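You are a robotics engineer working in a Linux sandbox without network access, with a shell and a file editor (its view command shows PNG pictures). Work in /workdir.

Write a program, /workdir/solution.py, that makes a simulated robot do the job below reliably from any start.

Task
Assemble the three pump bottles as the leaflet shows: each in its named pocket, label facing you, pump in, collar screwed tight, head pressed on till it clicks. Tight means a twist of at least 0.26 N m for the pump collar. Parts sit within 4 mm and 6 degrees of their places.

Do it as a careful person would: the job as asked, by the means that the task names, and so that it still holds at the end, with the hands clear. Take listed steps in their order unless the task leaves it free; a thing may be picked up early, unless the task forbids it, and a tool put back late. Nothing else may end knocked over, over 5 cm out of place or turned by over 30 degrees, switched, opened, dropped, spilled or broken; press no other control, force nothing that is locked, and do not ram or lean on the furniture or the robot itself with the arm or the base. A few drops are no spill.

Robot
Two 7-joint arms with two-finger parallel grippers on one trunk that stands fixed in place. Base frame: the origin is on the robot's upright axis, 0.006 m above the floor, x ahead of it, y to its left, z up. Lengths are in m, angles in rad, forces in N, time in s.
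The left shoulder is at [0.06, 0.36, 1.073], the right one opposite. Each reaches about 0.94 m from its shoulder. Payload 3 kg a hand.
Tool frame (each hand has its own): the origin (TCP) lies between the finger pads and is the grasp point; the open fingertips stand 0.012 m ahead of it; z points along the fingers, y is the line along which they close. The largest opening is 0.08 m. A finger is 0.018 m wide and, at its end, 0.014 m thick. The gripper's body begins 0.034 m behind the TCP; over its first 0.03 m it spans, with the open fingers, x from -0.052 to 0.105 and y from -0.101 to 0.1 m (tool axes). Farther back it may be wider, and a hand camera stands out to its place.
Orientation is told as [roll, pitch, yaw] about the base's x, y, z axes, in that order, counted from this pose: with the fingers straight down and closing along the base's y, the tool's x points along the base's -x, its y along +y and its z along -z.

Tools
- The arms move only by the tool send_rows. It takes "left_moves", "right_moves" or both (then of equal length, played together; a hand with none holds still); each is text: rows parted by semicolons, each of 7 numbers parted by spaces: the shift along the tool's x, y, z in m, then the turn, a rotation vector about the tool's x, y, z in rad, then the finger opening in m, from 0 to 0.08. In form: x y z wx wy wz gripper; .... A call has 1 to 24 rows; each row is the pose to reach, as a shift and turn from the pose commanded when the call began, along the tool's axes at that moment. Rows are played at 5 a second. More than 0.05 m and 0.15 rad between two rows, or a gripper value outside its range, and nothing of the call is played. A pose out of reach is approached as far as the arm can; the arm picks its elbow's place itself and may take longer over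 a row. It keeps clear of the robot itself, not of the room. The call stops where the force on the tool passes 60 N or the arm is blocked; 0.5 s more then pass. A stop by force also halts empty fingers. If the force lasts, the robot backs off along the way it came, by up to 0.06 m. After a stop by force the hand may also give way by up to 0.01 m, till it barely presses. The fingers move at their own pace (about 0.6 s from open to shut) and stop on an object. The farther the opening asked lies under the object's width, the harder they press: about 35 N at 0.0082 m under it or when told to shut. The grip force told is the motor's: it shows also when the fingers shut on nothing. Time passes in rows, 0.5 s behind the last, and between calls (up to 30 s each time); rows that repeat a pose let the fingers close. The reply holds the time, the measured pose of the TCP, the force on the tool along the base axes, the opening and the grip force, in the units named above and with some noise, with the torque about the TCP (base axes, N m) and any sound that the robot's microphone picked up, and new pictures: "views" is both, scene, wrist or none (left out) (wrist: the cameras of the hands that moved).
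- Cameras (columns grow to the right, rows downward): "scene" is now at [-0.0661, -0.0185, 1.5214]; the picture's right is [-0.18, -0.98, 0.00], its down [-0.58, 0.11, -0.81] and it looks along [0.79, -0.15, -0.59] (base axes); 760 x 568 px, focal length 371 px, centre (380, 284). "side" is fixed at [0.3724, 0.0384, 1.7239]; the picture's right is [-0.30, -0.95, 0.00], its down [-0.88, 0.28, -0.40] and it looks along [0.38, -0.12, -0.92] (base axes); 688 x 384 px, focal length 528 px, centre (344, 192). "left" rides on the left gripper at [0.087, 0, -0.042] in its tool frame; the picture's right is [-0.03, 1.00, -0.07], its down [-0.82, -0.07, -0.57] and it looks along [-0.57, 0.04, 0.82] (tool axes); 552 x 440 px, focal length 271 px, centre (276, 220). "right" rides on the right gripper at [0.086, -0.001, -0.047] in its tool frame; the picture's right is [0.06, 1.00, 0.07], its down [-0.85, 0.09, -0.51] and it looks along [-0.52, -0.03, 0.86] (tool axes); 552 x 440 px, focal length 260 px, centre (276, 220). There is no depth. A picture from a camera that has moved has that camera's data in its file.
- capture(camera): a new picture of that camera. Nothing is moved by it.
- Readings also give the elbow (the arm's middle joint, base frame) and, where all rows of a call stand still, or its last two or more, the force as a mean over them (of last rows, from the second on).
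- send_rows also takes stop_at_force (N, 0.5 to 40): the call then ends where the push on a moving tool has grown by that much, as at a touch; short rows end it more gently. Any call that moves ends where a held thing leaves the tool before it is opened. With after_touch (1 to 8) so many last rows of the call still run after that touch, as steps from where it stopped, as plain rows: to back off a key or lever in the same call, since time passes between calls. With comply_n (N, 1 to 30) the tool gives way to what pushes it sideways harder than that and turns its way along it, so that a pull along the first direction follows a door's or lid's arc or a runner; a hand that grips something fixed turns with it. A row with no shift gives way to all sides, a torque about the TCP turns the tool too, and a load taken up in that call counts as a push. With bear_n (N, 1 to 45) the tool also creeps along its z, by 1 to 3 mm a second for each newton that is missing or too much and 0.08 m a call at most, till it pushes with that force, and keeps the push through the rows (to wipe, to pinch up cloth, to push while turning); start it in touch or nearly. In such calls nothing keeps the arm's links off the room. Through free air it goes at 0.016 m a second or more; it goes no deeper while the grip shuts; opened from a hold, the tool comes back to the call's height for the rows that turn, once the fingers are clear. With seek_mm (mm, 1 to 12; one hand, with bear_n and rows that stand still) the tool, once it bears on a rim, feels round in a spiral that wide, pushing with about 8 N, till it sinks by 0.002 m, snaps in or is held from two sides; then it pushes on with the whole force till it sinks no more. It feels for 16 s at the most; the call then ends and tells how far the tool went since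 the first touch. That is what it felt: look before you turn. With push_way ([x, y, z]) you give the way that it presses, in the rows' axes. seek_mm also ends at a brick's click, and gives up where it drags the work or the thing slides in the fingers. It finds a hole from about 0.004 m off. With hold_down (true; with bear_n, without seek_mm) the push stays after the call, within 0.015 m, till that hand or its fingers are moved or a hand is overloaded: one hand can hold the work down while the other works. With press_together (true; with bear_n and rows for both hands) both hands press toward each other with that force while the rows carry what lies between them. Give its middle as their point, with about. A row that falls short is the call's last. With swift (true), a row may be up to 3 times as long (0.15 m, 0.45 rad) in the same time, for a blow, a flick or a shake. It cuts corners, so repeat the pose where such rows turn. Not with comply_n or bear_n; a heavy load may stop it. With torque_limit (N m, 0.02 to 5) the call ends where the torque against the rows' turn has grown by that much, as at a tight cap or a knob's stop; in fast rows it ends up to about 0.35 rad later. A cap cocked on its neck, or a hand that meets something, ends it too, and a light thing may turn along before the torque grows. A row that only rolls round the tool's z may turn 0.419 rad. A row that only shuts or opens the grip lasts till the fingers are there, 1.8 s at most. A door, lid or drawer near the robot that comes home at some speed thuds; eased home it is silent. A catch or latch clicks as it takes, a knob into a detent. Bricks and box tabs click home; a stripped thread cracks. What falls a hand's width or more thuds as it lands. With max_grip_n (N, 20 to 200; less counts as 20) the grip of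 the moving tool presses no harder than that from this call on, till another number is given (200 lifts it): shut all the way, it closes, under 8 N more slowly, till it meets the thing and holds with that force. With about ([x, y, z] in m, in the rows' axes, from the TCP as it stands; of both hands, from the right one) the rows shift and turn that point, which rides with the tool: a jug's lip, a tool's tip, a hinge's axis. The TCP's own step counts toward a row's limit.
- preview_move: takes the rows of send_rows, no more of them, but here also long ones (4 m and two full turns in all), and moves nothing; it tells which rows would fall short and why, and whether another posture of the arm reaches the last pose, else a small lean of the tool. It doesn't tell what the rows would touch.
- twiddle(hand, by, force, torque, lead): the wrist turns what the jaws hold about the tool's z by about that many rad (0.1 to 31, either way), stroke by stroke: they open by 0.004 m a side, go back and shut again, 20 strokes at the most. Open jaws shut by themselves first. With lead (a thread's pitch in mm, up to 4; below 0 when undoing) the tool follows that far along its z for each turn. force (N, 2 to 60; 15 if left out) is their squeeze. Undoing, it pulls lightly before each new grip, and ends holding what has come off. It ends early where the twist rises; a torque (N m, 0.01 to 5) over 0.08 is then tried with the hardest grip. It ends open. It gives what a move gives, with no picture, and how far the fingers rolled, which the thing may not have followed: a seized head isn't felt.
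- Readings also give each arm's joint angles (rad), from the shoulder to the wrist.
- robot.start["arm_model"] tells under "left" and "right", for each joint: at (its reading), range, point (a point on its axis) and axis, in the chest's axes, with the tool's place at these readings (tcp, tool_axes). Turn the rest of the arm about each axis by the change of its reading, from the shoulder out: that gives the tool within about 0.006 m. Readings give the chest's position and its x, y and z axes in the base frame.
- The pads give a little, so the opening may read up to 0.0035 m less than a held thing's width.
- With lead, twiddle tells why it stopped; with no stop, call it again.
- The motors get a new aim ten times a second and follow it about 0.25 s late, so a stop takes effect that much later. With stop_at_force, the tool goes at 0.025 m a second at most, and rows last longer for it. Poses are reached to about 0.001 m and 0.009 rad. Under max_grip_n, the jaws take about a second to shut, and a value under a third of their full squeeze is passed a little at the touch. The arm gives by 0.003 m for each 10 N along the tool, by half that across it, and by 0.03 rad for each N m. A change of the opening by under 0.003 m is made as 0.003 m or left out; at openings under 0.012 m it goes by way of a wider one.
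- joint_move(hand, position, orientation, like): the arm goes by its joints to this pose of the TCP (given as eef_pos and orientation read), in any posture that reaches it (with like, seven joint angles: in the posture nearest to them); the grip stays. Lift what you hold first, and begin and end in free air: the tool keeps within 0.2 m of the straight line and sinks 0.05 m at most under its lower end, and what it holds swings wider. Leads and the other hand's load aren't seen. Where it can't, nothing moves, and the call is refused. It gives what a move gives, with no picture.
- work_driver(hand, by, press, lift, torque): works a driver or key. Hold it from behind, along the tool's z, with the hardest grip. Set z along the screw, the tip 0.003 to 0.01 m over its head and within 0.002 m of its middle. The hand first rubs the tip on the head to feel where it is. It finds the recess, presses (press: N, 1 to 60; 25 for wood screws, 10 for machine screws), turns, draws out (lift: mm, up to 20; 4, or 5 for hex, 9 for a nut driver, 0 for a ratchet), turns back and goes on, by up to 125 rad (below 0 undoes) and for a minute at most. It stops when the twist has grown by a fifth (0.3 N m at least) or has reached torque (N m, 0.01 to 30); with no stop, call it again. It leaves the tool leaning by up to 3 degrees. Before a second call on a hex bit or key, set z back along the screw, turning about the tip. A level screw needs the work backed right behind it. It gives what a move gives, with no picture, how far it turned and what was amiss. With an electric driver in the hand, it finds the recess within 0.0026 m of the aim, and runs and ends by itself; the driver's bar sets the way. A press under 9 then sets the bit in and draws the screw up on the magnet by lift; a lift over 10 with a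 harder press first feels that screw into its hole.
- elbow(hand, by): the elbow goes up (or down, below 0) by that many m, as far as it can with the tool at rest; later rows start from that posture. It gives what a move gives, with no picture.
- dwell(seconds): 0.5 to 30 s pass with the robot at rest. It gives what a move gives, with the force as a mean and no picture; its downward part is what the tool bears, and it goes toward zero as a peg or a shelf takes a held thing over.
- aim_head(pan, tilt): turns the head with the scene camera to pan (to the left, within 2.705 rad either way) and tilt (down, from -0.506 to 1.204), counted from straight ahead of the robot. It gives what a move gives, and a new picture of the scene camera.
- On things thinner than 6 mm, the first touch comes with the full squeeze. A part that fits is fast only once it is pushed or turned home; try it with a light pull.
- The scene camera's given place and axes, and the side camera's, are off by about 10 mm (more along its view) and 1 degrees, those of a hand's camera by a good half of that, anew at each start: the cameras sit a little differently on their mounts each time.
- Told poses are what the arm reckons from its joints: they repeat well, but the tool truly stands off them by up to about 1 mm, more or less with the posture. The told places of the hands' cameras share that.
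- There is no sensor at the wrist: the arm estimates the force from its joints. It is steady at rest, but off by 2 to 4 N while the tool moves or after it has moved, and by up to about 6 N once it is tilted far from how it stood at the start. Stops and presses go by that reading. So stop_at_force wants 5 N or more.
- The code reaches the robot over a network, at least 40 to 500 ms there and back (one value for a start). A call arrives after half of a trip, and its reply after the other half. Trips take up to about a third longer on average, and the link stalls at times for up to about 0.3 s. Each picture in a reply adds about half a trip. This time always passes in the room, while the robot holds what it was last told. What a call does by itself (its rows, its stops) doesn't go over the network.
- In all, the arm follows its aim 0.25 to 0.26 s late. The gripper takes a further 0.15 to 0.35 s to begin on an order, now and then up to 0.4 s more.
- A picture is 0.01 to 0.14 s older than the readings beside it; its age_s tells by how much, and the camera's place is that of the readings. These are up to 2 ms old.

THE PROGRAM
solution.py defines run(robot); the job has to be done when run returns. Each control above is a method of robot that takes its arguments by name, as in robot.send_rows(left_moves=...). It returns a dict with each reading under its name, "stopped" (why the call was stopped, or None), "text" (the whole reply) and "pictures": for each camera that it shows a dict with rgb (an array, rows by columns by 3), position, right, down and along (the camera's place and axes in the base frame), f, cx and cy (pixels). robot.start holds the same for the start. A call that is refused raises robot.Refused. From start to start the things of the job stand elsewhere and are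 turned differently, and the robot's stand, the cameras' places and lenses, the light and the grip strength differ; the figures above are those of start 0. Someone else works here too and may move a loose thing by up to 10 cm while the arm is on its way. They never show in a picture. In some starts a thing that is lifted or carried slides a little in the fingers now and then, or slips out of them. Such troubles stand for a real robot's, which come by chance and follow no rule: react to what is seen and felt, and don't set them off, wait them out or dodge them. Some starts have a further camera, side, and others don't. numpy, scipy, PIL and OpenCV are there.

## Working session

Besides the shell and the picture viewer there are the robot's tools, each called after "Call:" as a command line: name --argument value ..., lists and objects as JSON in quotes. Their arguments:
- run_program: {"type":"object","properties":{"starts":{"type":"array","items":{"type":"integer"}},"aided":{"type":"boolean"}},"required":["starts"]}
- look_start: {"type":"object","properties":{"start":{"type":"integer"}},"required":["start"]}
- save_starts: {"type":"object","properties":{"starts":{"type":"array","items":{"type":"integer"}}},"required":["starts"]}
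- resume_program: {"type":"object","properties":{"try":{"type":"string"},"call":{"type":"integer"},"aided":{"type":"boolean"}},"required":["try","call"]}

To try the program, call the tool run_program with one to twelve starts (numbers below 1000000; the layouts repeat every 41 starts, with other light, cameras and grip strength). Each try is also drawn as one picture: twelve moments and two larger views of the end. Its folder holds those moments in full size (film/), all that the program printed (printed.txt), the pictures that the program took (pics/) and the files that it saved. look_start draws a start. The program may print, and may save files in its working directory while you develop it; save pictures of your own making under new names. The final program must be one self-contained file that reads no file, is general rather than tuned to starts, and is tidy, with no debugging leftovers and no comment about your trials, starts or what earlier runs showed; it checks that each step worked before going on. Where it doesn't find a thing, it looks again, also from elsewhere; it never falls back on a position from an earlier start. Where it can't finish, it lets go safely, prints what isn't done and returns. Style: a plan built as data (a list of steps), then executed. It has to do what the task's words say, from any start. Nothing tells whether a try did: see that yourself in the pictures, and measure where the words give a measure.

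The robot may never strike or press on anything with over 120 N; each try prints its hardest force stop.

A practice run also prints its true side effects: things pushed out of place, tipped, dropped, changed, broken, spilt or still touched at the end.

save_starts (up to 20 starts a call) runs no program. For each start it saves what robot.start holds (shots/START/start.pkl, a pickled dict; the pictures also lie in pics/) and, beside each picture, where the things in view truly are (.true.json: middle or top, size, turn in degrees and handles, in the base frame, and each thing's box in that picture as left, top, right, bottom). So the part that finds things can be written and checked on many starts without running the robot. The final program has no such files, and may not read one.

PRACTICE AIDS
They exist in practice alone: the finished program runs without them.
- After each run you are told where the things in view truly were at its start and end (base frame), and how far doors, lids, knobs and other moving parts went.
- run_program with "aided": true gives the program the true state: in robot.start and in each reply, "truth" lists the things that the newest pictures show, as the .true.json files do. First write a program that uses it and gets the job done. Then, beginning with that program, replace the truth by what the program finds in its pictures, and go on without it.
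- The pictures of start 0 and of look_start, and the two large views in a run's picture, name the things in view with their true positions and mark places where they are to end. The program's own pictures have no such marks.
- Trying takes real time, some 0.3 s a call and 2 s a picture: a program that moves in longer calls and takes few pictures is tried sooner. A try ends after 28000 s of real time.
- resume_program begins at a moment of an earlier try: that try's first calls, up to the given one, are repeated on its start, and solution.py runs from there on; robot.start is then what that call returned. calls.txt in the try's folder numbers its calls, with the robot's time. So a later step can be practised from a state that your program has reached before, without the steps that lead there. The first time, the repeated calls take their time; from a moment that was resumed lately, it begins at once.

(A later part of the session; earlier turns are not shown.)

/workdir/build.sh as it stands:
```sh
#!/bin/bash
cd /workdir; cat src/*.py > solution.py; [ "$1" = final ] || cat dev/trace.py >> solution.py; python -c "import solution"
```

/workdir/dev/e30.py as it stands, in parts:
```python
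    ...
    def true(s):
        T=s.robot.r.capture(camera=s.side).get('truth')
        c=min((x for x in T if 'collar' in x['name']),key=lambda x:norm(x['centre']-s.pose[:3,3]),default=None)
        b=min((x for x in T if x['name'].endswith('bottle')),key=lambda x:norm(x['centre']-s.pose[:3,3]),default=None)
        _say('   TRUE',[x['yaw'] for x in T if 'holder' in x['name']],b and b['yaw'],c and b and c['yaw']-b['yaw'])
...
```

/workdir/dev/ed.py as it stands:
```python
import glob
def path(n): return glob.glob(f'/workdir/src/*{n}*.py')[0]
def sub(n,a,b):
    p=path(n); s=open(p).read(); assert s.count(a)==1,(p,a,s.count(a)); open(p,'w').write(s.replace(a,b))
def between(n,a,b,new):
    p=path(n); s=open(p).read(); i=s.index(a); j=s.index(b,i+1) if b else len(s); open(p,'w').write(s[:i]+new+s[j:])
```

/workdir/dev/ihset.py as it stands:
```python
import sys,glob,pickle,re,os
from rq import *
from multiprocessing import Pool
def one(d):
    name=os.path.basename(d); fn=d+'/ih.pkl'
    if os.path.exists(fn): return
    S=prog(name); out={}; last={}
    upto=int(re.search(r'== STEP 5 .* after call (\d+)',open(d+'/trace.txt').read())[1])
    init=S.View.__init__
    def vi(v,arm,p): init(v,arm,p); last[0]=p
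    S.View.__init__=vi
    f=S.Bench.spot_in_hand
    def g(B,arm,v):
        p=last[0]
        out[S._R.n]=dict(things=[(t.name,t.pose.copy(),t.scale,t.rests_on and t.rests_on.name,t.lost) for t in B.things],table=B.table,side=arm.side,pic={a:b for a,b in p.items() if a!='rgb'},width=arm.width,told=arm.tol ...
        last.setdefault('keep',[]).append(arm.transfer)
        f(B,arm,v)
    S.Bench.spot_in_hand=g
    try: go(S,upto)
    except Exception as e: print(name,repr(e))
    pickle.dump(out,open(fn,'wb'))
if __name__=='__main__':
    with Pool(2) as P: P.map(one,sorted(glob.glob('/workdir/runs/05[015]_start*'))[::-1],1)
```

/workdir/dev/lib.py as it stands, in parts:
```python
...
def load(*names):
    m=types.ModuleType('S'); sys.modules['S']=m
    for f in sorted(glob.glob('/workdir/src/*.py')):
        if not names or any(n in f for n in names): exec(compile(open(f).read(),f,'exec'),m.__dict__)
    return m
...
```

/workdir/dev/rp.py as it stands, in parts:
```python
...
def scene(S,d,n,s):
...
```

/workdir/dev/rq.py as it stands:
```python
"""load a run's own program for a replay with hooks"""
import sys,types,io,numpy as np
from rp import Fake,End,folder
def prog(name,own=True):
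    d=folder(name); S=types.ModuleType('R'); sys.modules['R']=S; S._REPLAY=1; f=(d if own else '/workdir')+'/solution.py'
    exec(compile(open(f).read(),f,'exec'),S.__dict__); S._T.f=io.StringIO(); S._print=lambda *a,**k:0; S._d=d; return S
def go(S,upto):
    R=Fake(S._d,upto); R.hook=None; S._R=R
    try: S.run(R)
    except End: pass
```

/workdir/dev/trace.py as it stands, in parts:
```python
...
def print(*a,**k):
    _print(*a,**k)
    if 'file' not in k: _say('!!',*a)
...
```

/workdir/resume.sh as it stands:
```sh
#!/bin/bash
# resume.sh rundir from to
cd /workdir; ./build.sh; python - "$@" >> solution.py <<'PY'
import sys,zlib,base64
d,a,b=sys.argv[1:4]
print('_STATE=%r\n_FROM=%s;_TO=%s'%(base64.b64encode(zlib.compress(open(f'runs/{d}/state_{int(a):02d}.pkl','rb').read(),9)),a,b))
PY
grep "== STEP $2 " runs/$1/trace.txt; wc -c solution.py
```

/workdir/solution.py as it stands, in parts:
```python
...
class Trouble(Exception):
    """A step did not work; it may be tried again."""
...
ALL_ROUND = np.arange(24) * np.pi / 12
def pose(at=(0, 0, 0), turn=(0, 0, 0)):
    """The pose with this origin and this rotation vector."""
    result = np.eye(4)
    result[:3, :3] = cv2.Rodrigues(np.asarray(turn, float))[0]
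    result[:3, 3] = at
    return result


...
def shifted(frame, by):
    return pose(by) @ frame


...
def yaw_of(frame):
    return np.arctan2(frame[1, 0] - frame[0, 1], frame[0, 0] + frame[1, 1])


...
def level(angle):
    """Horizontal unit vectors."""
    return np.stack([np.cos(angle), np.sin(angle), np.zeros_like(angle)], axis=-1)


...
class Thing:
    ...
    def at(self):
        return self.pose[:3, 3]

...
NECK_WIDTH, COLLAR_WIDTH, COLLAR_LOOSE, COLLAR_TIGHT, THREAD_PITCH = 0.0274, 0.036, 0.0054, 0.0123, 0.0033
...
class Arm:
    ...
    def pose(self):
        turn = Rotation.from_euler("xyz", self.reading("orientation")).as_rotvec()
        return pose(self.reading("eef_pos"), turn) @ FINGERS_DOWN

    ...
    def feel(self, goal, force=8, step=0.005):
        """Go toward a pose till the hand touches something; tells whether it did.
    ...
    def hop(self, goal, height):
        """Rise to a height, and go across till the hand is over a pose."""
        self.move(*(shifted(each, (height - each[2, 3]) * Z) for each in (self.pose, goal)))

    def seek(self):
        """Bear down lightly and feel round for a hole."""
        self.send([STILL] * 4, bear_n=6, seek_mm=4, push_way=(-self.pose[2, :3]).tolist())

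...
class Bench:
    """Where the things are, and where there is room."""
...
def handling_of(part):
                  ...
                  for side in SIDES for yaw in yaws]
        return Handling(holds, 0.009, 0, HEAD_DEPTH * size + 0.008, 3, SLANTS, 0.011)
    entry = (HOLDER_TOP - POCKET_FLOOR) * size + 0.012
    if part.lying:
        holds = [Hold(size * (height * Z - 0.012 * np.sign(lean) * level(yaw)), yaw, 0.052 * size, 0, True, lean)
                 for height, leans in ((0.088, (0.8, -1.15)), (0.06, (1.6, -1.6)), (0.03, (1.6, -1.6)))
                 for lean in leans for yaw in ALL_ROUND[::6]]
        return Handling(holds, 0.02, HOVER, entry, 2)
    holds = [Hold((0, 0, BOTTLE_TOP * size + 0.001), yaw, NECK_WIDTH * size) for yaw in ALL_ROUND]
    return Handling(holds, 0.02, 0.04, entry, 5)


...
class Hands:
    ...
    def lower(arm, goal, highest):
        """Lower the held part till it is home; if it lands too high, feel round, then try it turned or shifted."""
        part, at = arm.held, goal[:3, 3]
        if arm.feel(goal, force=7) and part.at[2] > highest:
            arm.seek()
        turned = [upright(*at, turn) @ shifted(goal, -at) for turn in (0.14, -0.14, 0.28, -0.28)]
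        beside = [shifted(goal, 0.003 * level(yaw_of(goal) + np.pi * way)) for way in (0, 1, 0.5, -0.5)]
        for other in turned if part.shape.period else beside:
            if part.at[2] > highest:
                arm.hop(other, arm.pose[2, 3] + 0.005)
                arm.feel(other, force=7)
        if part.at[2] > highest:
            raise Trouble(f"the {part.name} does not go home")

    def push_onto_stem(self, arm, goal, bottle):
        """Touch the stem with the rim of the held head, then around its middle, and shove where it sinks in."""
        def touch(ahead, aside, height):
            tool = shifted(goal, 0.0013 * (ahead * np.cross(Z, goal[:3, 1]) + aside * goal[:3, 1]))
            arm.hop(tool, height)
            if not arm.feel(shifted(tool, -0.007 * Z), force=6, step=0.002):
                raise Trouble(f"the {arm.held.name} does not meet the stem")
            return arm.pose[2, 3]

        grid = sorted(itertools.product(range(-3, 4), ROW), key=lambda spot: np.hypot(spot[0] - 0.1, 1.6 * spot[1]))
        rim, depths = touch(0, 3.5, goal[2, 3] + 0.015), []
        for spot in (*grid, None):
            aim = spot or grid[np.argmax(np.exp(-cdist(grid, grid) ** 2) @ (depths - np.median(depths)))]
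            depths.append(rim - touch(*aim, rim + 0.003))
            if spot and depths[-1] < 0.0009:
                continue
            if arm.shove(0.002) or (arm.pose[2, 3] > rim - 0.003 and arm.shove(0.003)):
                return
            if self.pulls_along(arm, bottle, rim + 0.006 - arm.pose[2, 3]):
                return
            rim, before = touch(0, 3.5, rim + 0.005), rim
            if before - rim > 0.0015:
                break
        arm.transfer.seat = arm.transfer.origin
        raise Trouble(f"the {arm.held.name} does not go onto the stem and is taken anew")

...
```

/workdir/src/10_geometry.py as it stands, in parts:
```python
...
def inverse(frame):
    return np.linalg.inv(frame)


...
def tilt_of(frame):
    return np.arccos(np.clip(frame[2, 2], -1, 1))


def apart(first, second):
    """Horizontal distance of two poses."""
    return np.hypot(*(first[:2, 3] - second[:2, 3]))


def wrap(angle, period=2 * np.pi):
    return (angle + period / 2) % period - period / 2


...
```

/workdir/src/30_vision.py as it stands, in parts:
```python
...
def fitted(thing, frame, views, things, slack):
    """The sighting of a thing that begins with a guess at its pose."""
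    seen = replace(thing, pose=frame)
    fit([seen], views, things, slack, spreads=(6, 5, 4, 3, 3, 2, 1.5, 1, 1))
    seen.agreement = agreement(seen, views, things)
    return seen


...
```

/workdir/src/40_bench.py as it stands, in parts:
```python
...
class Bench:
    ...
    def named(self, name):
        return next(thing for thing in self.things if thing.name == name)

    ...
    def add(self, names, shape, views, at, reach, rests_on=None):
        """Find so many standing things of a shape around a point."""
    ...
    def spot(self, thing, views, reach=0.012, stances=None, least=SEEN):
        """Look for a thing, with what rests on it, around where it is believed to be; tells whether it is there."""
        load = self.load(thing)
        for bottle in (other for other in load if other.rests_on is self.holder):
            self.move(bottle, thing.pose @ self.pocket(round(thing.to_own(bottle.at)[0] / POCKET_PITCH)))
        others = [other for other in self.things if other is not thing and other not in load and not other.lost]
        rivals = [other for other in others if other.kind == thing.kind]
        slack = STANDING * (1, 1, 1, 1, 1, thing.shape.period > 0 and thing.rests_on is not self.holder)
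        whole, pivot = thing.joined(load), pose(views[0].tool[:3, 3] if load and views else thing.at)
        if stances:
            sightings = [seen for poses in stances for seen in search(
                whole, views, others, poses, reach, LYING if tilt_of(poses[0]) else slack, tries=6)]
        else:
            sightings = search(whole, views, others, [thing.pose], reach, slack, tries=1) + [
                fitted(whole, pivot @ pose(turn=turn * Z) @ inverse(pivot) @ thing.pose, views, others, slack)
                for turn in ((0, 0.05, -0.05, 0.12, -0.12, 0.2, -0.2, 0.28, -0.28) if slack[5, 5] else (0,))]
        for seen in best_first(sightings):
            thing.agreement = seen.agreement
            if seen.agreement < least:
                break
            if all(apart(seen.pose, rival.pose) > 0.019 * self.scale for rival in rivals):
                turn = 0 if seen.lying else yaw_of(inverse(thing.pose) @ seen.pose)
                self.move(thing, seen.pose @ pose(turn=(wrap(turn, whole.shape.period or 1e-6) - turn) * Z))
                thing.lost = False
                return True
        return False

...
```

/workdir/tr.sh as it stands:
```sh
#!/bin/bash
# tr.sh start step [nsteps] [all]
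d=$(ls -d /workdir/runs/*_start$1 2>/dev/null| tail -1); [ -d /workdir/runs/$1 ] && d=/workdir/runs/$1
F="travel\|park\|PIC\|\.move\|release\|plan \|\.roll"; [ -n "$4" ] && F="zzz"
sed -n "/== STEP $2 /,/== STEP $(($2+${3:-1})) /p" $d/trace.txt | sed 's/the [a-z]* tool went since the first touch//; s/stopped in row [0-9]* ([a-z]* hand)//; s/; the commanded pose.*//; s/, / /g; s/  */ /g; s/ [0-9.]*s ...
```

```bash
cd /workdir && ./tr.sh 297 2 3 | cut -c1-150
```

```text
== STEP 2 stand the right bottle in its pocket after call 14
16 spot blue bottle True 0.69 moved [0. 0. 0.] 0.1 err [-0.4 0.2 -0.5] yaw 0 tilt 0/0
18 121.5 l take.reach.feel [0.7564 0.4344 0.8558] [0.0 0.005 0.278] F [-1.9 0.4 0.3] M 0.0 w 0.0449 0
19 123.3 l bring.take.grip [0.7563 0.4345 0.8554] [0.0 0.005 0.278] F [-1.4 0.6 0.5] M 0.02 w 0.0251 52
22 inhand blue bottle 0.51 [-0. 0.5 0.8] [-0. 0. 0.] err [-0.5 0.6 0.3] yaw -6 tilt 0/0
22 spot holder True 0.90 moved [ 0.8 -0.3 0. ] 0.0 err [-0.4 -0.7 -0.2] yaw -0 tilt 0/0
24 133.7 l put.lower.feel [0.6597 -0.0483 0.8827] [0.003 0.007 -0.531] F [0.4 0.9 -1.5] M -0.03 w 0.0246 52 TOUCH
25 138.7 l put.lower.seek [0.6589 -0.0475 0.8609] [0.0 0.009 -0.534] F [0.9 1.2 1.5] M 0.12 w 0.0246 52 : [-0.0009 0.0008 -0.0216] : it sank and bears
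28 spot holder True 0.81 moved [-6.8 0.1 0. ] 3.9 err [-0.2 0.4 -0.2] yaw -0 tilt 0/0
 axis blue bottle 0.72 [-0. -0. 0.4] 1.1 err [-0.1 0.7 0.5] yaw -0 tilt 0/0
31 spot holder True 0.83 moved [-0.2 -0.7 0. ] -0.1 err [-0.4 -0.2 -0.2] yaw -0 tilt 0/0
 label blue bottle [1.3 0. 0. 0. ]
== STEP 3 stand the middle bottle in its pocket after call 31
33 spot green bottle True 0.76 moved [-0. -0. 0.] -0.3 err [-0.1 0.2 -0.5] yaw 0 tilt 0/0
35 153.6 l take.reach.feel [0.67 0.518 0.8564] [0.005 0.0 -0.483] F [-0.5 -0.9 0.6] M 0.04 w 0.0456 0
36 155.4 l bring.take.grip [0.6699 0.5189 0.8567] [-0.003 0.002 -0.49] F [-1.1 1.0 1.0] M 0.03 w 0.0241 52
39 inhand green bottle 0.62 [ 0. 0.1 -0.1] [0. 0. 0.] err [-0.2 0.1 -0.5] yaw -1 tilt 0/1
39 spot holder True 0.83 moved [-0.1 0.6 0. ] 0.1 err [-0.5 0.4 -0.2] yaw -0 tilt 0/0
41 spot holder True 0.83 moved [ 0.4 -0.2 0. ] -0.1 err [-0.1 0.2 -0.2] yaw -0 tilt 0/0
43 167.7 l put.lower.feel [0.654 0.0301 0.885] [-0.002 0.002 -0.47] F [0.9 -2.0 0.0] M 0.02 w 0.0241 52 TOUCH
44 184.9 l put.lower.seek [0.6552 0.031 0.8846] [0.0 -0.004 -0.466] F [-1.7 2.0 4.3] M 0.02 w 0.0241 52 : [0.0009 0.0007 -0.0002]
46 187.4 l put.lower.feel [0.6536 0.03 0.8846] [-0.005 0.005 -0.332] F [-0.2 0.9 0.7] M -0.04 w 0.0241 52 TOUCH
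48 190.2 l put.lower.feel [0.6528 0.0312 0.8847] [-0.005 0.009 -0.609] F [-0.4 -1.1 1.5] M 0.1 w 0.0241 52 TOUCH
50 193.3 l put.lower.feel [0.6541 0.0305 0.8844] [-0.005 0.0 -0.197] F [-2.8 -0.9 0.1] M 0.14 w 0.0241 51 TOUCH
52 196.5 l put.lower.feel [0.6534 0.031 0.8844] [-0.002 0.002 -0.743] F [-2.0 -0.1 -0.5] M 0.06 w 0.0241 52 TOUCH
!! Trying to stand the middle bottle in its pocket: the green bottle does not go home.
53 200.0 l back_off.feel [0.6534 0.0313 0.9545] [-0.002 0.002 -0.743] F [-3.2 0.4 -3.0] M 0.04 w 0.0241 52
55 spot holder True 0.84 moved [-3.5 3.9 0. ] -0.6 err [-0.6 -0.9 -0.2] yaw 0 tilt 0/0
57 spot holder True 0.82 moved [-0.3 0.1 0. ] -0.3 err [-0.9 -0.8 -0.2] yaw -0 tilt 0/0
59 206.9 l put.lower.feel [0.6507 0.0348 0.8845] [-0.002 0.001 -0.488] F [-2.1 0.2 1.6] M -0.03 w 0.0241 52 TOUCH
60 224.2 l put.lower.seek [0.6491 0.0347 0.8844] [-0.003 -0.005 -0.49] F [-1.9 -0.4 6.6] M 0.05 w 0.0241 52 : [-0.0017 0.0004 -0.0001]
62 226.8 l put.lower.feel [0.6508 0.0364 0.8847] [-0.005 0.012 -0.351] F [0.4 -0.3 -0.1] M 0.09 w 0.0241 52 TOUCH
64 229.5 l put.lower.feel [0.65 0.0345 0.8893] [0.002 0.005 -0.62] F [-1.1 -1.2 -0.2] M 0.1 w 0.0241 52 TOUCH
65 230.7 l put.lower.feel [0.6492 0.0341 0.8895] [0.002 0.005 -0.62] F [-0.2 -1.3 -0.5] M 0.09 w 0.0241 52 TOUCH
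67 233.6 l put.lower.feel [0.6488 0.0351 0.8893] [-0.007 0.002 -0.216] F [-1.4 0.7 -0.1] M 0.08 w 0.0241 53 TOUCH
69 236.8 l put.lower.feel [0.6504 0.035 0.8893] [-0.004 0.002 -0.759] F [-0.5 -1.5 1.0] M 0.24 w 0.0241 52 TOUCH
!! Trying to stand the middle bottle in its pocket: the green bottle does not go home.
70 240.5 l back_off.feel [0.6496 0.0356 0.9594] [-0.004 0.002 -0.759] F [-1.7 -0.4 -1.3] M -0.01 w 0.0241 52
72 spot holder True 0.66 moved [-2.3 5.6 0. ] 0.9 err [ 1.8 -0.3 -0.2] yaw 2 tilt 0/0
74 spot holder True 0.81 moved [-2.1 -0.5 0. ] -1.4 err [-0.4 -0.7 -0.2] yaw 0 tilt 0/0
76 247.5 l put.lower.feel [0.646 0.0393 0.8893] [-0.004 0.005 -0.49] F [-1.9 1.6 0.3] M 0.01 w 0.0241 52 TOUCH
77 264.8 l put.lower.seek [0.6448 0.0391 0.8891] [0.0 -0.003 -0.497] F [-0.2 -2.7 6.5] M 0.0 w 0.0241 52 : [-0.0014 -0.0001 -0.0001]
79 267.4 l put.lower.feel [0.6459 0.0405 0.8896] [-0.005 0.009 -0.354] F [-1.3 0.0 -1.0] M 0.07 w 0.0241 53 TOUCH
81 270.4 l put.lower.feel [0.6454 0.0402 0.8893] [-0.007 0.0 -0.628] F [-2.0 -0.3 0.8] M 0.04 w 0.0241 52 TOUCH
83 273.4 l put.lower.feel [0.6443 0.04 0.8893] [0.0 0.002 -0.224] F [-0.5 0.8 0.1] M 0.06 w 0.0241 52 TOUCH
85 276.8 l put.lower.feel [0.6454 0.0405 0.8891] [0.0 0.001 -0.771] F [-0.7 -0.8 -0.9] M 0.13 w 0.0241 52 TOUCH
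!! Trying to stand the middle bottle in its pocket: the green bottle does not go home.
86 280.4 l back_off.feel [0.6456 0.0411 0.959] [0.0 0.002 -0.77] F [-1.7 -2.0 -2.4] M 0.0 w 0.0241 52
88 spot holder True 0.80 moved [ 3.6 -5.5 0. ] -0.9 err [-0.8 -0.3 -0.2] yaw 0 tilt 0/0
90 spot holder True 0.79 moved [ 0. -0. 0.] -0.0 err [-0.7 -0.3 -0.2] yaw 0 tilt 0/0
92 287.4 l put.lower.feel [0.6495 0.0343 0.8885] [-0.004 0.009 -0.515] F [-0.1 -1.5 0.6] M 0.17 w 0.0241 52 TOUCH
93 304.7 l put.lower.seek [0.6495 0.0325 0.8886] [-0.003 0.002 -0.497] F [0.7 2.8 5.0] M -0.08 w 0.0241 52 : [0.0003 -0.0018 0.0]
95 307.1 l put.lower.feel [0.6489 0.0347 0.8896] [-0.004 0.004 -0.379] F [-0.8 -2.1 0.3] M 0.01 w 0.0241 52 TOUCH
97 309.9 l put.lower.feel [0.6483 0.0346 0.8886] [-0.002 0.005 -0.648] F [-2.5 0.7 1.1] M 0.15 w 0.0241 52 TOUCH
99 312.9 l put.lower.feel [0.6497 0.0343 0.8892] [-0.002 -0.002 -0.237] F [-1.1 -1.9 0.5] M 0.17 w 0.0241 52 TOUCH
101 316.1 l put.lower.feel [0.649 0.0339 0.8885] [-0.009 0.007 -0.782] F [-2.1 -0.4 0.7] M 0.1 w 0.0241 52 TOUCH
!! Trying to stand the middle bottle in its pocket: the green bottle does not go home.
102 319.6 l back_off.feel [0.6484 0.034 0.9588] [-0.007 0.007 -0.782] F [-0.5 0.9 -1.9] M 0.02 w 0.0241 52
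104 spot holder True 0.79 moved [ 0.3 -3. 0. ] -0.5 err [-0.4 -0.3 -0.2] yaw -0 tilt 0/0
106 324.4 l put.lower.feel [0.6508 0.0308 0.8881] [-0.002 0.002 -0.525] F [-1.4 -0.6 -2.1] M 0.12 w 0.0241 52 TOUCH
107 341.6 l put.lower.seek [0.6512 0.0271 0.8878] [0.004 0.0 -0.527] F [-0.7 -1.5 6.7] M 0.08 w 0.0241 52 : [0.001 -0.0035 -0.0003]
109 344.3 l put.lower.feel [0.6495 0.0327 0.8893] [-0.003 0.007 -0.382] F [-0.5 2.5 -0.6] M 0.12 w 0.0241 52 TOUCH
111 347.4 l put.lower.feel [0.6493 0.0302 0.8883] [-0.007 0.005 -0.653] F [-2.0 0.7 -0.1] M 0.1 w 0.0241 52 TOUCH
113 350.3 l put.lower.feel [0.6498 0.0315 0.8892] [-0.005 0.005 -0.246] F [-1.2 1.4 -0.7] M 0.07 w 0.0241 52 TOUCH
115 353.6 l put.lower.feel [0.6501 0.0307 0.8889] [0.004 0.0 -0.794] F [-1.0 -1.2 0.9] M 0.08 w 0.0241 52 TOUCH
!! Trying to stand the middle bottle in its pocket: the green bottle does not go home.
116 357.3 l back_off.feel [0.6492 0.032 0.9589] [-0.002 0.003 -0.799] F [-0.1 -0.2 0.4] M 0.07 w 0.0241 52
!! clock 357.3 calls 116 cpu 14
```

```bash
cd /workdir/dev && grep -n "^ALL_ROUND\|NECK_WIDTH" ../src/1*.py; cat > fac.py <<'E'
import glob,pickle,re,os,numpy as np,collections
from lib import load
S=load(); R=collections.defaultdict(list)
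for fn in sorted(glob.glob('/workdir/runs/*/ih.pkl')):
    d=os.path.dirname(fn); T=open(d+'/trace.txt').read(); G=set(); rows=[]
    for n,s in pickle.load(open(fn,'rb')).items():
        if s['grip'] in G: continue
        G.add(s['grip']); t=next(t for t in s['things'] if t[0]==s['held'])
        if S.tilt_of(t[1])>.3: continue
        y=(S.inverse(t[1])@s['tool'])[:3,1]; rel=round(np.degrees(np.arctan2(y[1],y[0]))/15)*15%180
        rest=T.split(f'\n{n} PIC')[1].split('let_go')[0]
        R[rel].append((s['width']/t[2]*1e3,'seek' in rest))
for k in sorted(R):
    a=np.array(R[k]); print(k,len(a),'w %.2f sd %.2f seek %d'%(a[:,0].mean(),a[:,0].std(),a[:,1].sum()))
E
python fac.py
```

```text
../src/10_geometry.py:31:ALL_ROUND = np.arange(24) * np.pi / 12
../src/16_parts.py:9:NECK_WIDTH, COLLAR_WIDTH, COLLAR_LOOSE, COLLAR_TIGHT, THREAD_PITCH = 0.0274, 0.036, 0.0054, 0.0123, 0.0033
0 11 w 26.65 sd 0.20 seek 4
15 9 w 25.92 sd 0.12 seek 1
30 7 w 26.66 sd 0.17 seek 1
45 6 w 26.05 sd 0.09 seek 0
60 4 w 26.72 sd 0.21 seek 0
75 2 w 25.92 sd 0.15 seek 0
90 7 w 26.60 sd 0.14 seek 3
105 5 w 25.93 sd 0.12 seek 1
120 6 w 26.46 sd 0.13 seek 0
135 8 w 26.11 sd 0.21 seek 1
150 19 w 26.66 sd 0.28 seek 4
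165 14 w 26.10 sd 0.19 seek 8
```

```bash
cd /workdir/dev && python - <<'E'
from ed import *
between('60','''        """Lower the held part till it is home; if it lands''','''    def push_onto_stem(''','''        """Lower the held part till it is home; if it lands too high, feel round, then try a little to each side."""
        part, transfer = arm.held, arm.transfer
        if arm.feel(goal, force=7) and part.at[2] > highest:
            arm.seek()
        if part.at[2] > highest and part.kind == "bottle" and transfer.seat.support:
            transfer.seat = transfer.origin
            raise Trouble(f"the {part.name} does not go into its pocket and is taken anew")
        for way in yaw_of(goal) + np.pi * np.array([0, 1, 0.5, -0.5]):
            if part.at[2] > highest:
                beside = shifted(goal, 0.003 * level(way))
                arm.hop(beside, arm.pose[2, 3] + 0.005)
                arm.feel(beside, force=7)
        if part.at[2] > highest:
            raise Trouble(f"the {part.name} does not go home")

''')
sub('50','''yaw, NECK_WIDTH * size) for yaw in ALL_ROUND]''','''yaw, NECK_WIDTH * size) for yaw in NECK_FLATS]''')
sub('16','''0.0274, 0.036, 0.0054, 0.0123, 0.0033
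''','''0.0274, 0.036, 0.0054, 0.0123, 0.0033
NECK_FLATS = ALL_ROUND[1::2]
''')
E
cd ..; python dev/lint.py; ./resume.sh 055_start297 1 5; cat >> solution.py <<'E'
def _EXTRA(job):
    f=Bench.spot_in_hand; done={}; errs={'green bottle':0.27}
    def g(s,arm,v):
        p=arm.held
        if p.name not in errs or done.get(p,arm.transfer) is not arm.transfer: return f(s,arm,v)
        if p not in done:
            f(s,arm,v); done[p]=arm.transfer; p.pose=p.pose@pose(turn=errs[p.name]*Z); arm.held_pose=inverse(arm.pose)@p.pose
    Bench.spot_in_hand=g
E
```

```text
lines 1961 long []
unused ['run']
[1359]
== STEP 1 set the holder with its name plates to the front after call 40
127352 solution.py
```

Call:
resume_program --try "055_start297" --call 40 --aided true

```text
start 297: the program ran to its end; ended at 261 s after 90 calls; force stops 0; side effects: none; picture: runs/058_start297/film.png
truly, at the start (base frame, m): stone bottle holder middle [0.665, 0.071, 0.76], turned -88.0 degrees; brown shampoo bottle middle [0.725, 0.337, 0.802], turned 135.0 degrees; pump with dip tube middle [0.81, -0.182, 0.821], turned 155.0 degrees; green conditioner bottle middle [0.67, 0.518, 0.802], turned -103.0 degrees; pump with dip tube middle [0.821, -0.251, 0.821], turned -150.0 degrees; blue body wash bottle middle [0.757, 0.434, 0.802], turned -44.0 degrees; pump with dip tube middle [0.833, -0.319, 0.821], turned 88.0 degrees; pump collar middle [0.733, -0.19, 0.756], turned 31.0 degrees; pump head middle [0.687, -0.2, 0.758], turned 142.0 degrees; pump collar middle [0.751, -0.243, 0.756], turned -25.0 degrees; pump head middle [0.701, -0.28, 0.758], turned -172.0 degrees; pump collar middle [0.765, -0.346, 0.756], turned 0.0 degrees; pump head middle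 [0.693, -0.338, 0.758], turned -63.0 degrees; bottle tray middle [0.738, 0.431, 0.751], turned -76.0 degrees; pump tray middle [0.762, -0.261, 0.799], turned -80.0 degrees
truly, at the end (base frame, m): stone bottle holder middle [0.658, 0.023, 0.76], turned -94.0 degrees; brown shampoo bottle middle [0.663, 0.101, 0.806], turned -95.0 degrees; pump with dip tube middle [0.81, -0.182, 0.821], turned 155.0 degrees; green conditioner bottle middle [0.657, 0.023, 0.806], turned -94.0 degrees; pump with dip tube middle [0.821, -0.251, 0.821], turned -150.0 degrees; blue body wash bottle middle [0.652, -0.054, 0.806], turned -94.0 degrees; pump with dip tube middle [0.833, -0.319, 0.821], turned 88.0 degrees; pump collar middle [0.733, -0.19, 0.756], turned 31.0 degrees; pump head middle [0.687, -0.2, 0.758], turned 142.0 degrees; pump collar middle [0.751, -0.243, 0.756], turned -25.0 degrees; pump head middle [0.701, -0.28, 0.758], turned -172.0 degrees; pump collar middle [0.765, -0.346, 0.756], turned 0.0 degrees; pump head middle [0.693, -0.338, 0.758], turned -63.0 degrees; bottle tray middle [0.738, 0.431, 0.751], turned -76.0 degrees
Trying to stand the middle bottle in its pocket: the green bottle does not go into its pocket and is taken anew.
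clock 260.4 calls 90 cpu 16
```

```bash
cd /workdir && ./tr.sh 297 2 3 | cut -c1-150
```

```text
== STEP 2 stand the right bottle in its pocket after call 14
16 spot blue bottle True 0.69 moved [0.1 0.1 0. ] 0.1 err [-0.3 0.3 -0.5] yaw 0 tilt 0/0
18 123.4 l take.reach.feel [0.757 0.4343 0.8566] [0.0 -0.001 0.023] F [-1.2 -2.0 -0.9] M 0.1 w 0.0449 0
19 124.7 l bring.take.grip [0.7569 0.4345 0.8566] [0.0 -0.001 0.023] F [-1.3 -2.0 -1.1] M 0.1 w 0.0244 52
22 inhand blue bottle 0.67 [0. 0.1 5.7] [-0. 0. 0.] err [ 0.6 0.2 -0.1] yaw 0 tilt 0/0
22 spot holder True 0.87 moved [ 0.5 -0. 0. ] 0.5 err [-0.8 -0. -0.2] yaw 1 tilt 0/0
24 inhand blue bottle 0.68 [0. 0.2 0.2] [ 0. -0. 0.] err [ 0.3 -0.7 0.1] yaw -1 tilt 0/0
24 spot holder True 0.90 moved [-0.2 0.1 0. ] -0.4 err [-0.9 0.1 -0.2] yaw 0 tilt 0/0
27 138.8 l put.lower.feel [0.6615 -0.0477 0.8667] [0.0 0.0 -0.782] F [-0.7 -0.7 3.2] M -0.01 w 0.0239 52 TOUCH
30 spot holder True 0.80 moved [ 0.1 -0. 0. ] -0.0 err [-0.8 0.1 -0.2] yaw 0 tilt 0/0
 axis blue bottle 0.72 [-0. 0.1 -0. ] 0.8 err [ 0.3 -0.6 0.1] yaw 1 tilt 0/0
33 spot holder True 0.82 moved [-0.1 -0.1 0. ] -0.1 err [-0.9 -0. -0.2] yaw -0 tilt 0/0
 label blue bottle [1.3 0. 0. 0. ]
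== STEP 3 stand the middle bottle in its pocket after call 33
35 spot green bottle True 0.75 moved [ 0.1 -0.6 0. ] 0.1 err [ 0. -0.4 -0.5] yaw 0 tilt 0/0
37 153.8 l take.reach.feel [0.6698 0.5173 0.8566] [-0.002 0.0 -0.478] F [-0.8 -0.6 -1.4] M 0.07 w 0.0449 0
38 155.1 l bring.take.grip [0.6698 0.5173 0.8566] [-0.002 0.0 -0.478] F [-0.8 -0.7 -1.4] M 0.07 w 0.0241 52
41 inhand green bottle 0.62 [-0. -0.3 -0.7] [0. 0. 0.] err [ 0.1 -0.3 0.2] yaw -0 tilt 0/1
41 spot holder True 0.83 moved [ 0.1 -0. 0. ] 0.1 err [-0.8 -0.1 -0.2] yaw 0 tilt 0/0
43 spot holder True 0.83 moved [-0.3 -0.2 0. ] -0.1 err [-1.1 -0.2 -0.2] yaw 0 tilt 0/0
46 168.1 l put.lower.feel [0.6604 0.0296 0.8848] [-0.004 -0.003 -0.531] F [-0.3 -0.7 -2.5] M 0.11 w 0.0241 52 TOUCH
47 185.4 l put.lower.seek [0.6597 0.0301 0.8846] [-0.005 -0.003 -0.529] F [-0.6 -0.8 6.5] M 0.01 w 0.0241 52 : [-0.001 0.0004 -0.0001]
!! Trying to stand the middle bottle in its pocket: the green bottle does not go into its pocket and is taken anew.
48 189.1 l back_off.feel [0.6593 0.0309 0.9515] [-0.005 0.0 -0.529] F [-0.8 -1.3 -2.5] M 0.02 w 0.0241 52
50 196.4 l put.lower.feel [0.6701 0.5186 0.8563] [0.0 -0.004 -0.752] F [-1.1 0.4 -1.4] M 0.08 w 0.0241 52 TOUCH
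53 spot green bottle True 0.71 moved [-1.1 0.6 0. ] -15.8 err [-0.1 -0.1 -0.5] yaw -0 tilt 0/0
56 spot green bottle True 0.71 moved [0.4 0.3 0. ] 0.5 err [ 0.3 0.2 -0.5] yaw 0 tilt 0/0
58 206.8 l take.reach.feel [0.6691 0.5193 0.8566] [-0.004 0.0 -0.75] F [-0.9 -0.1 1.8] M -0.02 w 0.0451 0
59 208.6 l bring.take.grip [0.6692 0.5193 0.8563] [0.0 -0.002 -0.751] F [-1.3 -0.8 -0.3] M 0.02 w 0.0241 52
62 inhand green bottle 0.63 [0. 0.3 0.3] [ 0. -0. 0.] err [ 0.2 -0.2 -0.2] yaw 0 tilt 0/0
62 spot holder True 0.82 moved [ 3. -5.7 0. ] -1.3 err [-1. 0.1 -0.2] yaw -0 tilt 0/0
64 inhand green bottle 0.64 [ 0. -0.3 0.1] [-0. -0. -0.] err [-0.1 0.2 -0.5] yaw -0 tilt 0/0
64 spot holder True 0.83 moved [ 0. -0.1 0. ] 0.0 err [-1. 0. -0.2] yaw -0 tilt 0/0
66 221.6 l put.lower.feel [0.6646 0.0236 0.8607] [0.0 -0.002 -0.283] F [-0.4 0.7 1.6] M 0.05 w 0.0241 52 TOUCH
69 spot holder True 0.79 moved [-0. -0.3 0. ] -0.1 err [-0.1 -0.3 -0.2] yaw -0 tilt 0/0
 axis green bottle 0.73 [-0. -0. 0.1] -0.2 err [-0.1 -0.3 0.2] yaw -1 tilt 0/0
72 spot holder True 0.78 moved [-0.8 -0. 0. ] 0.0 err [-0.9 -0.3 -0.2] yaw -0 tilt 0/0
 label green bottle [1.3 0. 0. 0. ]
== STEP 4 stand the left bottle in its pocket after call 72
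74 spot brown bottle True 0.66 moved [-0.3 0. 0. ] 6.1 err [-0.5 -0.2 -0.5] yaw 7 tilt 0/0
76 236.2 l take.reach.feel [0.7244 0.3371 0.8567] [-0.001 0.005 -1.979] F [-0.9 -1.0 1.5] M 0.08 w 0.0449 0
77 237.9 l bring.take.grip [0.7243 0.3378 0.857] [0.002 0.0 -1.979] F [-1.4 -0.4 0.2] M 0.15 w 0.0244 52
80 inhand brown bottle 0.46 [-0. -0.5 0.1] [ 0. -0. 0.] err [-0. 0. -0.3] yaw 7 tilt 0/0
80 spot holder True 0.75 moved [0.3 0.1 0. ] 0.0 err [-0.6 -0.2 -0.2] yaw -0 tilt 0/0
83 248.1 l put.lower.feel [0.6642 0.1009 0.8834] [-0.002 -0.003 0.243] F [-2.7 -0.2 -1.2] M 0.01 w 0.0242 52 TOUCH
84 254.2 l put.lower.seek [0.6628 0.0999 0.861] [0.002 0.009 0.269] F [-0.8 -0.9 -1.3] M 0.02 w 0.0242 52 : [-0.0016 -0.0011 -0.0224] : it sank and be
87 spot holder True 0.71 moved [-5.7 -1.2 0. ] -2.7 err [-0.4 -0.5 -0.2] yaw 0 tilt 0/0
 axis brown bottle 0.69 [-0. 0. 0.4] -1.2 err [ 0. -0.7 0.5] yaw -0 tilt 0/0
90 spot holder True 0.76 moved [-0.3 0.1 0. ] 0.1 err [-0.7 -0.4 -0.2] yaw 0 tilt 0/0
 label brown bottle [1.3 0. 0. 0. ]
!! clock 260.4 calls 90 cpu 16
```

```bash
cd /workdir && python - <<'E'
import re,glob,numpy as np
R=[]
for f in sorted(glob.glob('runs/05[015]*/trace.txt')):
    T=open(f).read()
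    for st in (2,3,4):
        t=T.split(f'== STEP {st} ')[1].split('== STEP')[0]
        pre=t.split('take.grip')[0]; m=re.findall(r'spot \w+ bottle True (\S+) moved \[(.*?)\] (\S+)',pre)
        if not m or 'label' in pre: continue
        y=sum(float(x[2]) for x in m); sk='seek' in t.split('let_go')[0]
        R.append((abs(y),sk,f[5:17],st,y,m[-1][0]))
for lo,hi in((0,1),(1,2),(2,3),(3,5),(5,90)):
    r=[x for x in R if lo<=x[0]<hi]; print(lo,hi,len(r),'seek',sum(x[1] for x in r))
print([x[1:] for x in R if x[0]>=3])
E
sed -n 1,200p src/16_parts.py | grep -n -i -A8 "def bottle\|^BOTTLES"; grep -n -A32 "def outline" src/15_shapes.py
```

```text
0 1 56 seek 3
1 2 29 seek 11
2 3 6 seek 5
3 5 4 seek 3
5 90 1 seek 1
[(True, '050_start271', 2, 4.0, '0.78'), (False, '051_start283', 4, 3.3, '0.60'), (True, '051_start285', 4, 3.6, '0.74'), (True, '055_start292', 4, 4.0, '0.81'), (True, '055_start297', 2, -5.2, '0.71')]
19:BOTTLES = {colour: Shape(box(0.052, 0.052, 0, 0.1, colour, rounding=0.006), rod(0.0137, 0.1, 0.1155),
20-                         rod(0.0091, BOTTLE_TOP, BOTTLE_TOP, "black"), period=np.pi / 2, tip=np.pi / 2)
21-           for colour in COLOURS}
22-PUMP = Shape(rod(0.0024, -TUBE_LENGTH, -0.04), rod(0.0075, -0.032, 0), rod(0.0134, 0, 0.002, "pale"),
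23-             rod(0.0066, 0.002, 0.0188, "black"), rod(0.0054, 0.018, 0.027, "black"),
24-             rod(0.0034, 0.026, 0.0352, "black"), period=0)
25-COLLAR = Shape(rod(0.018, 0, 0.017, "brass"), rod(0.0071, 0.017, 0.017, "black"), period=0)
26-HEAD = Shape(rod(0.009, 0.0005, 0.012, "black"), rod(0.0125, 0.012, 0.02, "black"),
27-             rod(0.0105, 0.02, HEAD_TOP, "black"), box(0.008, 0.03, 0.0145, 0.0214, "black", y=-0.023, rounding=0.0015),
137:    def outline(self, eye):
138-        """The edges that face the eye, in the base frame; only those on the silhouette keep their paint."""
139-        edges = self.shape.edges
140-        rays = unit(self.to_own(eye) - edges["point"])
141-        facing = np.sum(dot(edges["faces"], rays[:, None]) > 0, axis=1)
142-        across = np.cross(edges["direction"], rays)
143-        shown = ((facing == 1) | ((facing == 2) & edges["sharp"])) & (norm(across) > 0.15)
144-        edges, across = edges[shown], unit(across[shown])
145-        outward = np.sign(dot(across, edges["faces"].sum(axis=1)))[:, None]
146-        edges["point"] = self.to_base(edges["point"] + edges["rounding"][:, None] * outward * across)
147-        edges["direction"] = outward * edges["direction"] @ self.pose[:3, :3].T
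148-        edges["paint"] *= facing[shown] == 1
149-        return edges[~self.hides(eye, edges["point"])]
```

```bash
cd /workdir && ls runs/055_start297 | grep -v state_; cd dev; sed -e 's/ih.pkl/pg.pkl/; s/S.Bench.spot_in_hand/S.Bench.spot/g' ihset.py > pgset.py; python - <<'E'
s=open('pgset.py').read()
s=s.replace("    def g(B,arm,v):\n        p=last[0]\n","    def g(B,t0,V,*a,**k):\n        if t0.kind!='bottle' or 'least' not in k or t0.lying: return f(B,t0,V,*a,**k)\n        p=last[0]; arm=V[0].arm\n")
s=s.replace("held=arm.held.name","held=None,what=t0.name").replace("        f(B,arm,v)","        return f(B,t0,V,*a,**k)")
open('pgset.py','w').write(s)
E
OMP_NUM_THREADS=1 OPENBLAS_NUM_THREADS=1 timeout 570 python pgset.py; ls /workdir/runs/*/pg.pkl | wc -l
```

```text
calls.txt
film
film.png
ih.pkl
log.pkl
pics
printed.txt
solution.py
trace.txt
32
```

Call:
save_starts --starts '[278,279,280,281,282,283,284,285,286,287,288,289,290,291,292,293,294,295,296,297]'

```text
shots/278: start.pkl, pics/000_scene.true.json, pics/000_right.true.json, pics/000_left.true.json, pics/000_side.true.json
shots/279: start.pkl, pics/000_scene.true.json, pics/000_right.true.json, pics/000_left.true.json, pics/000_side.true.json
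shots/280: start.pkl, pics/000_scene.true.json, pics/000_right.true.json, pics/000_left.true.json, pics/000_side.true.json
shots/281: start.pkl, pics/000_scene.true.json, pics/000_right.true.json, pics/000_left.true.json, pics/000_side.true.json
shots/282: start.pkl, pics/000_scene.true.json, pics/000_right.true.json, pics/000_left.true.json, pics/000_side.true.json
shots/283: start.pkl, pics/000_scene.true.json, pics/000_right.true.json, pics/000_left.true.json, pics/000_side.true.json
shots/284: start.pkl, pics/000_scene.true.json, pics/000_right.true.json, pics/000_left.true.json, pics/000_side.true.json
shots/285: start.pkl, pics/000_scene.true.json, pics/000_right.true.json, pics/000_left.true.json, pics/000_side.true.json
shots/286: start.pkl, pics/000_scene.true.json, pics/000_right.true.json, pics/000_left.true.json, pics/000_side.true.json
shots/287: start.pkl, pics/000_scene.true.json, pics/000_right.true.json, pics/000_left.true.json, pics/000_side.true.json
shots/288: start.pkl, pics/000_scene.true.json, pics/000_right.true.json, pics/000_left.true.json, pics/000_side.true.json
shots/289: start.pkl, pics/000_scene.true.json, pics/000_right.true.json, pics/000_left.true.json, pics/000_side.true.json
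shots/290: start.pkl, pics/000_scene.true.json, pics/000_right.true.json, pics/000_left.true.json, pics/000_side.true.json
shots/291: start.pkl, pics/000_scene.true.json, pics/000_right.true.json, pics/000_left.true.json, pics/000_side.true.json
shots/292: start.pkl, pics/000_scene.true.json, pics/000_right.true.json, pics/000_left.true.json, pics/000_side.true.json
shots/293: start.pkl, pics/000_scene.true.json, pics/000_right.true.json, pics/000_left.true.json, pics/000_side.true.json
shots/294: start.pkl, pics/000_scene.true.json, pics/000_right.true.json, pics/000_left.true.json, pics/000_side.true.json
shots/295: start.pkl, pics/000_scene.true.json, pics/000_right.true.json, pics/000_left.true.json, pics/000_side.true.json
shots/296: start.pkl, pics/000_scene.true.json, pics/000_right.true.json, pics/000_left.true.json, pics/000_side.true.json
shots/297: start.pkl, pics/000_scene.true.json, pics/000_right.true.json, pics/000_left.true.json, pics/000_side.true.json
```

```bash
cd /workdir/dev && cat > pgev.py <<'E'
import glob,pickle,re,os,json,numpy as np
from lib import load
from rp import scene
S=load(); X,Y,Z=S.X,S.Y,S.Z; R=[]
for fn in sorted(glob.glob('/workdir/runs/*/pg.pkl')):
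    d=os.path.dirname(fn); st=d.split('start')[1]; tr={}
    for j in glob.glob(f'/workdir/shots/{st}/**/*.true.json',recursive=True):
        J=json.load(open(j))
        for x in (J if isinstance(J,list) else next(v for v in J.values() if isinstance(v,list))): tr[x['name'].split()[0]]=x
    G=set()
    for n,s in pickle.load(open(fn,'rb')).items():
        c=s['what'].split()[0]
        if c in G or c not in tr: continue
        G.add(c); B,v=scene(S,d,n,s); t=B.named(s['what']); x=tr[c]
        err=lambda p:np.degrees(S.wrap(S.yaw_of(p)-np.radians(x['yaw']),np.pi/2))
        e0=err(t.pose); o=[u for u in B.things if u is not t]
        stay=S.fitted(t,t.pose,[v],o,S.STANDING*(1,1,1,1,1,0)); p0=t.pose
        if not B.spot(t,[v]) or S.apart(p0,t.pose)>.004: continue
        R.append((int(st),n,e0,err(t.pose),stay.agreement,t.agreement))
R=np.array(R); print(len(R),'survey rms %.2f max %.1f; spot rms %.2f max %.1f'%(R[:,2].std(),abs(R[:,2]).max(),R[:,3].std(),abs(R[:,3]).max()))
np.set_printoptions(precision=2,suppress=True); print(np.sort(R[:,5]-R[:,4])[-8:]); print(R[(abs(R[:,2])>1.5)|(abs(R[:,3])>2.5)])
E
python pgev.py
```

```text
62 survey rms 0.59 max 1.7; spot rms 1.47 max 5.3
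[0.01 0.01 0.01 0.01 0.01 0.01 0.01 0.02]
[[282.    62.    -0.27  -2.55   0.8    0.8 ]
 [282.    82.    -1.67  -0.57   0.73   0.74]
 [283.    93.     0.5    3.81   0.62   0.6 ]
 [285.    81.    -0.21   3.37   0.73   0.74]
 [287.    56.    -0.93  -2.55   0.77   0.77]
 [292.    82.    -0.61   3.37   0.79   0.81]
 [295.    78.     0.15   2.9    0.73   0.73]
 [297.    56.    -0.04  -5.28   0.69   0.71]]
```

```bash
cd /workdir/dev && grep -c unturned ../src/40_bench.py; python - <<'E'
from ed import *
sub('40','''if slack[5, 5] else (0,))]
''','''if slack[5, 5] else (0,))]
            if thing.kind == "bottle" and slack[5, 5]:
                # A bottle's outline changes little with a small turn, so a turn has to show clearly.
                unturned = fitted(whole, thing.pose, views, others, slack * (1, 1, 1, 1, 1, 0))
                sightings = [unturned] + [seen for seen in sightings if seen.agreement > unturned.agreement + 0.035]
''')
E
python lint.py; cd ..; ./build.sh; cd dev; python pgev.py
```

```text
0
lines 1965 long []
unused ['run']
[1363]
62 survey rms 0.59 max 1.7; spot rms 0.59 max 1.7
[0. 0. 0. 0. 0. 0. 0. 0.]
[[282.    82.    -1.67  -1.67   0.73   0.73]]
```

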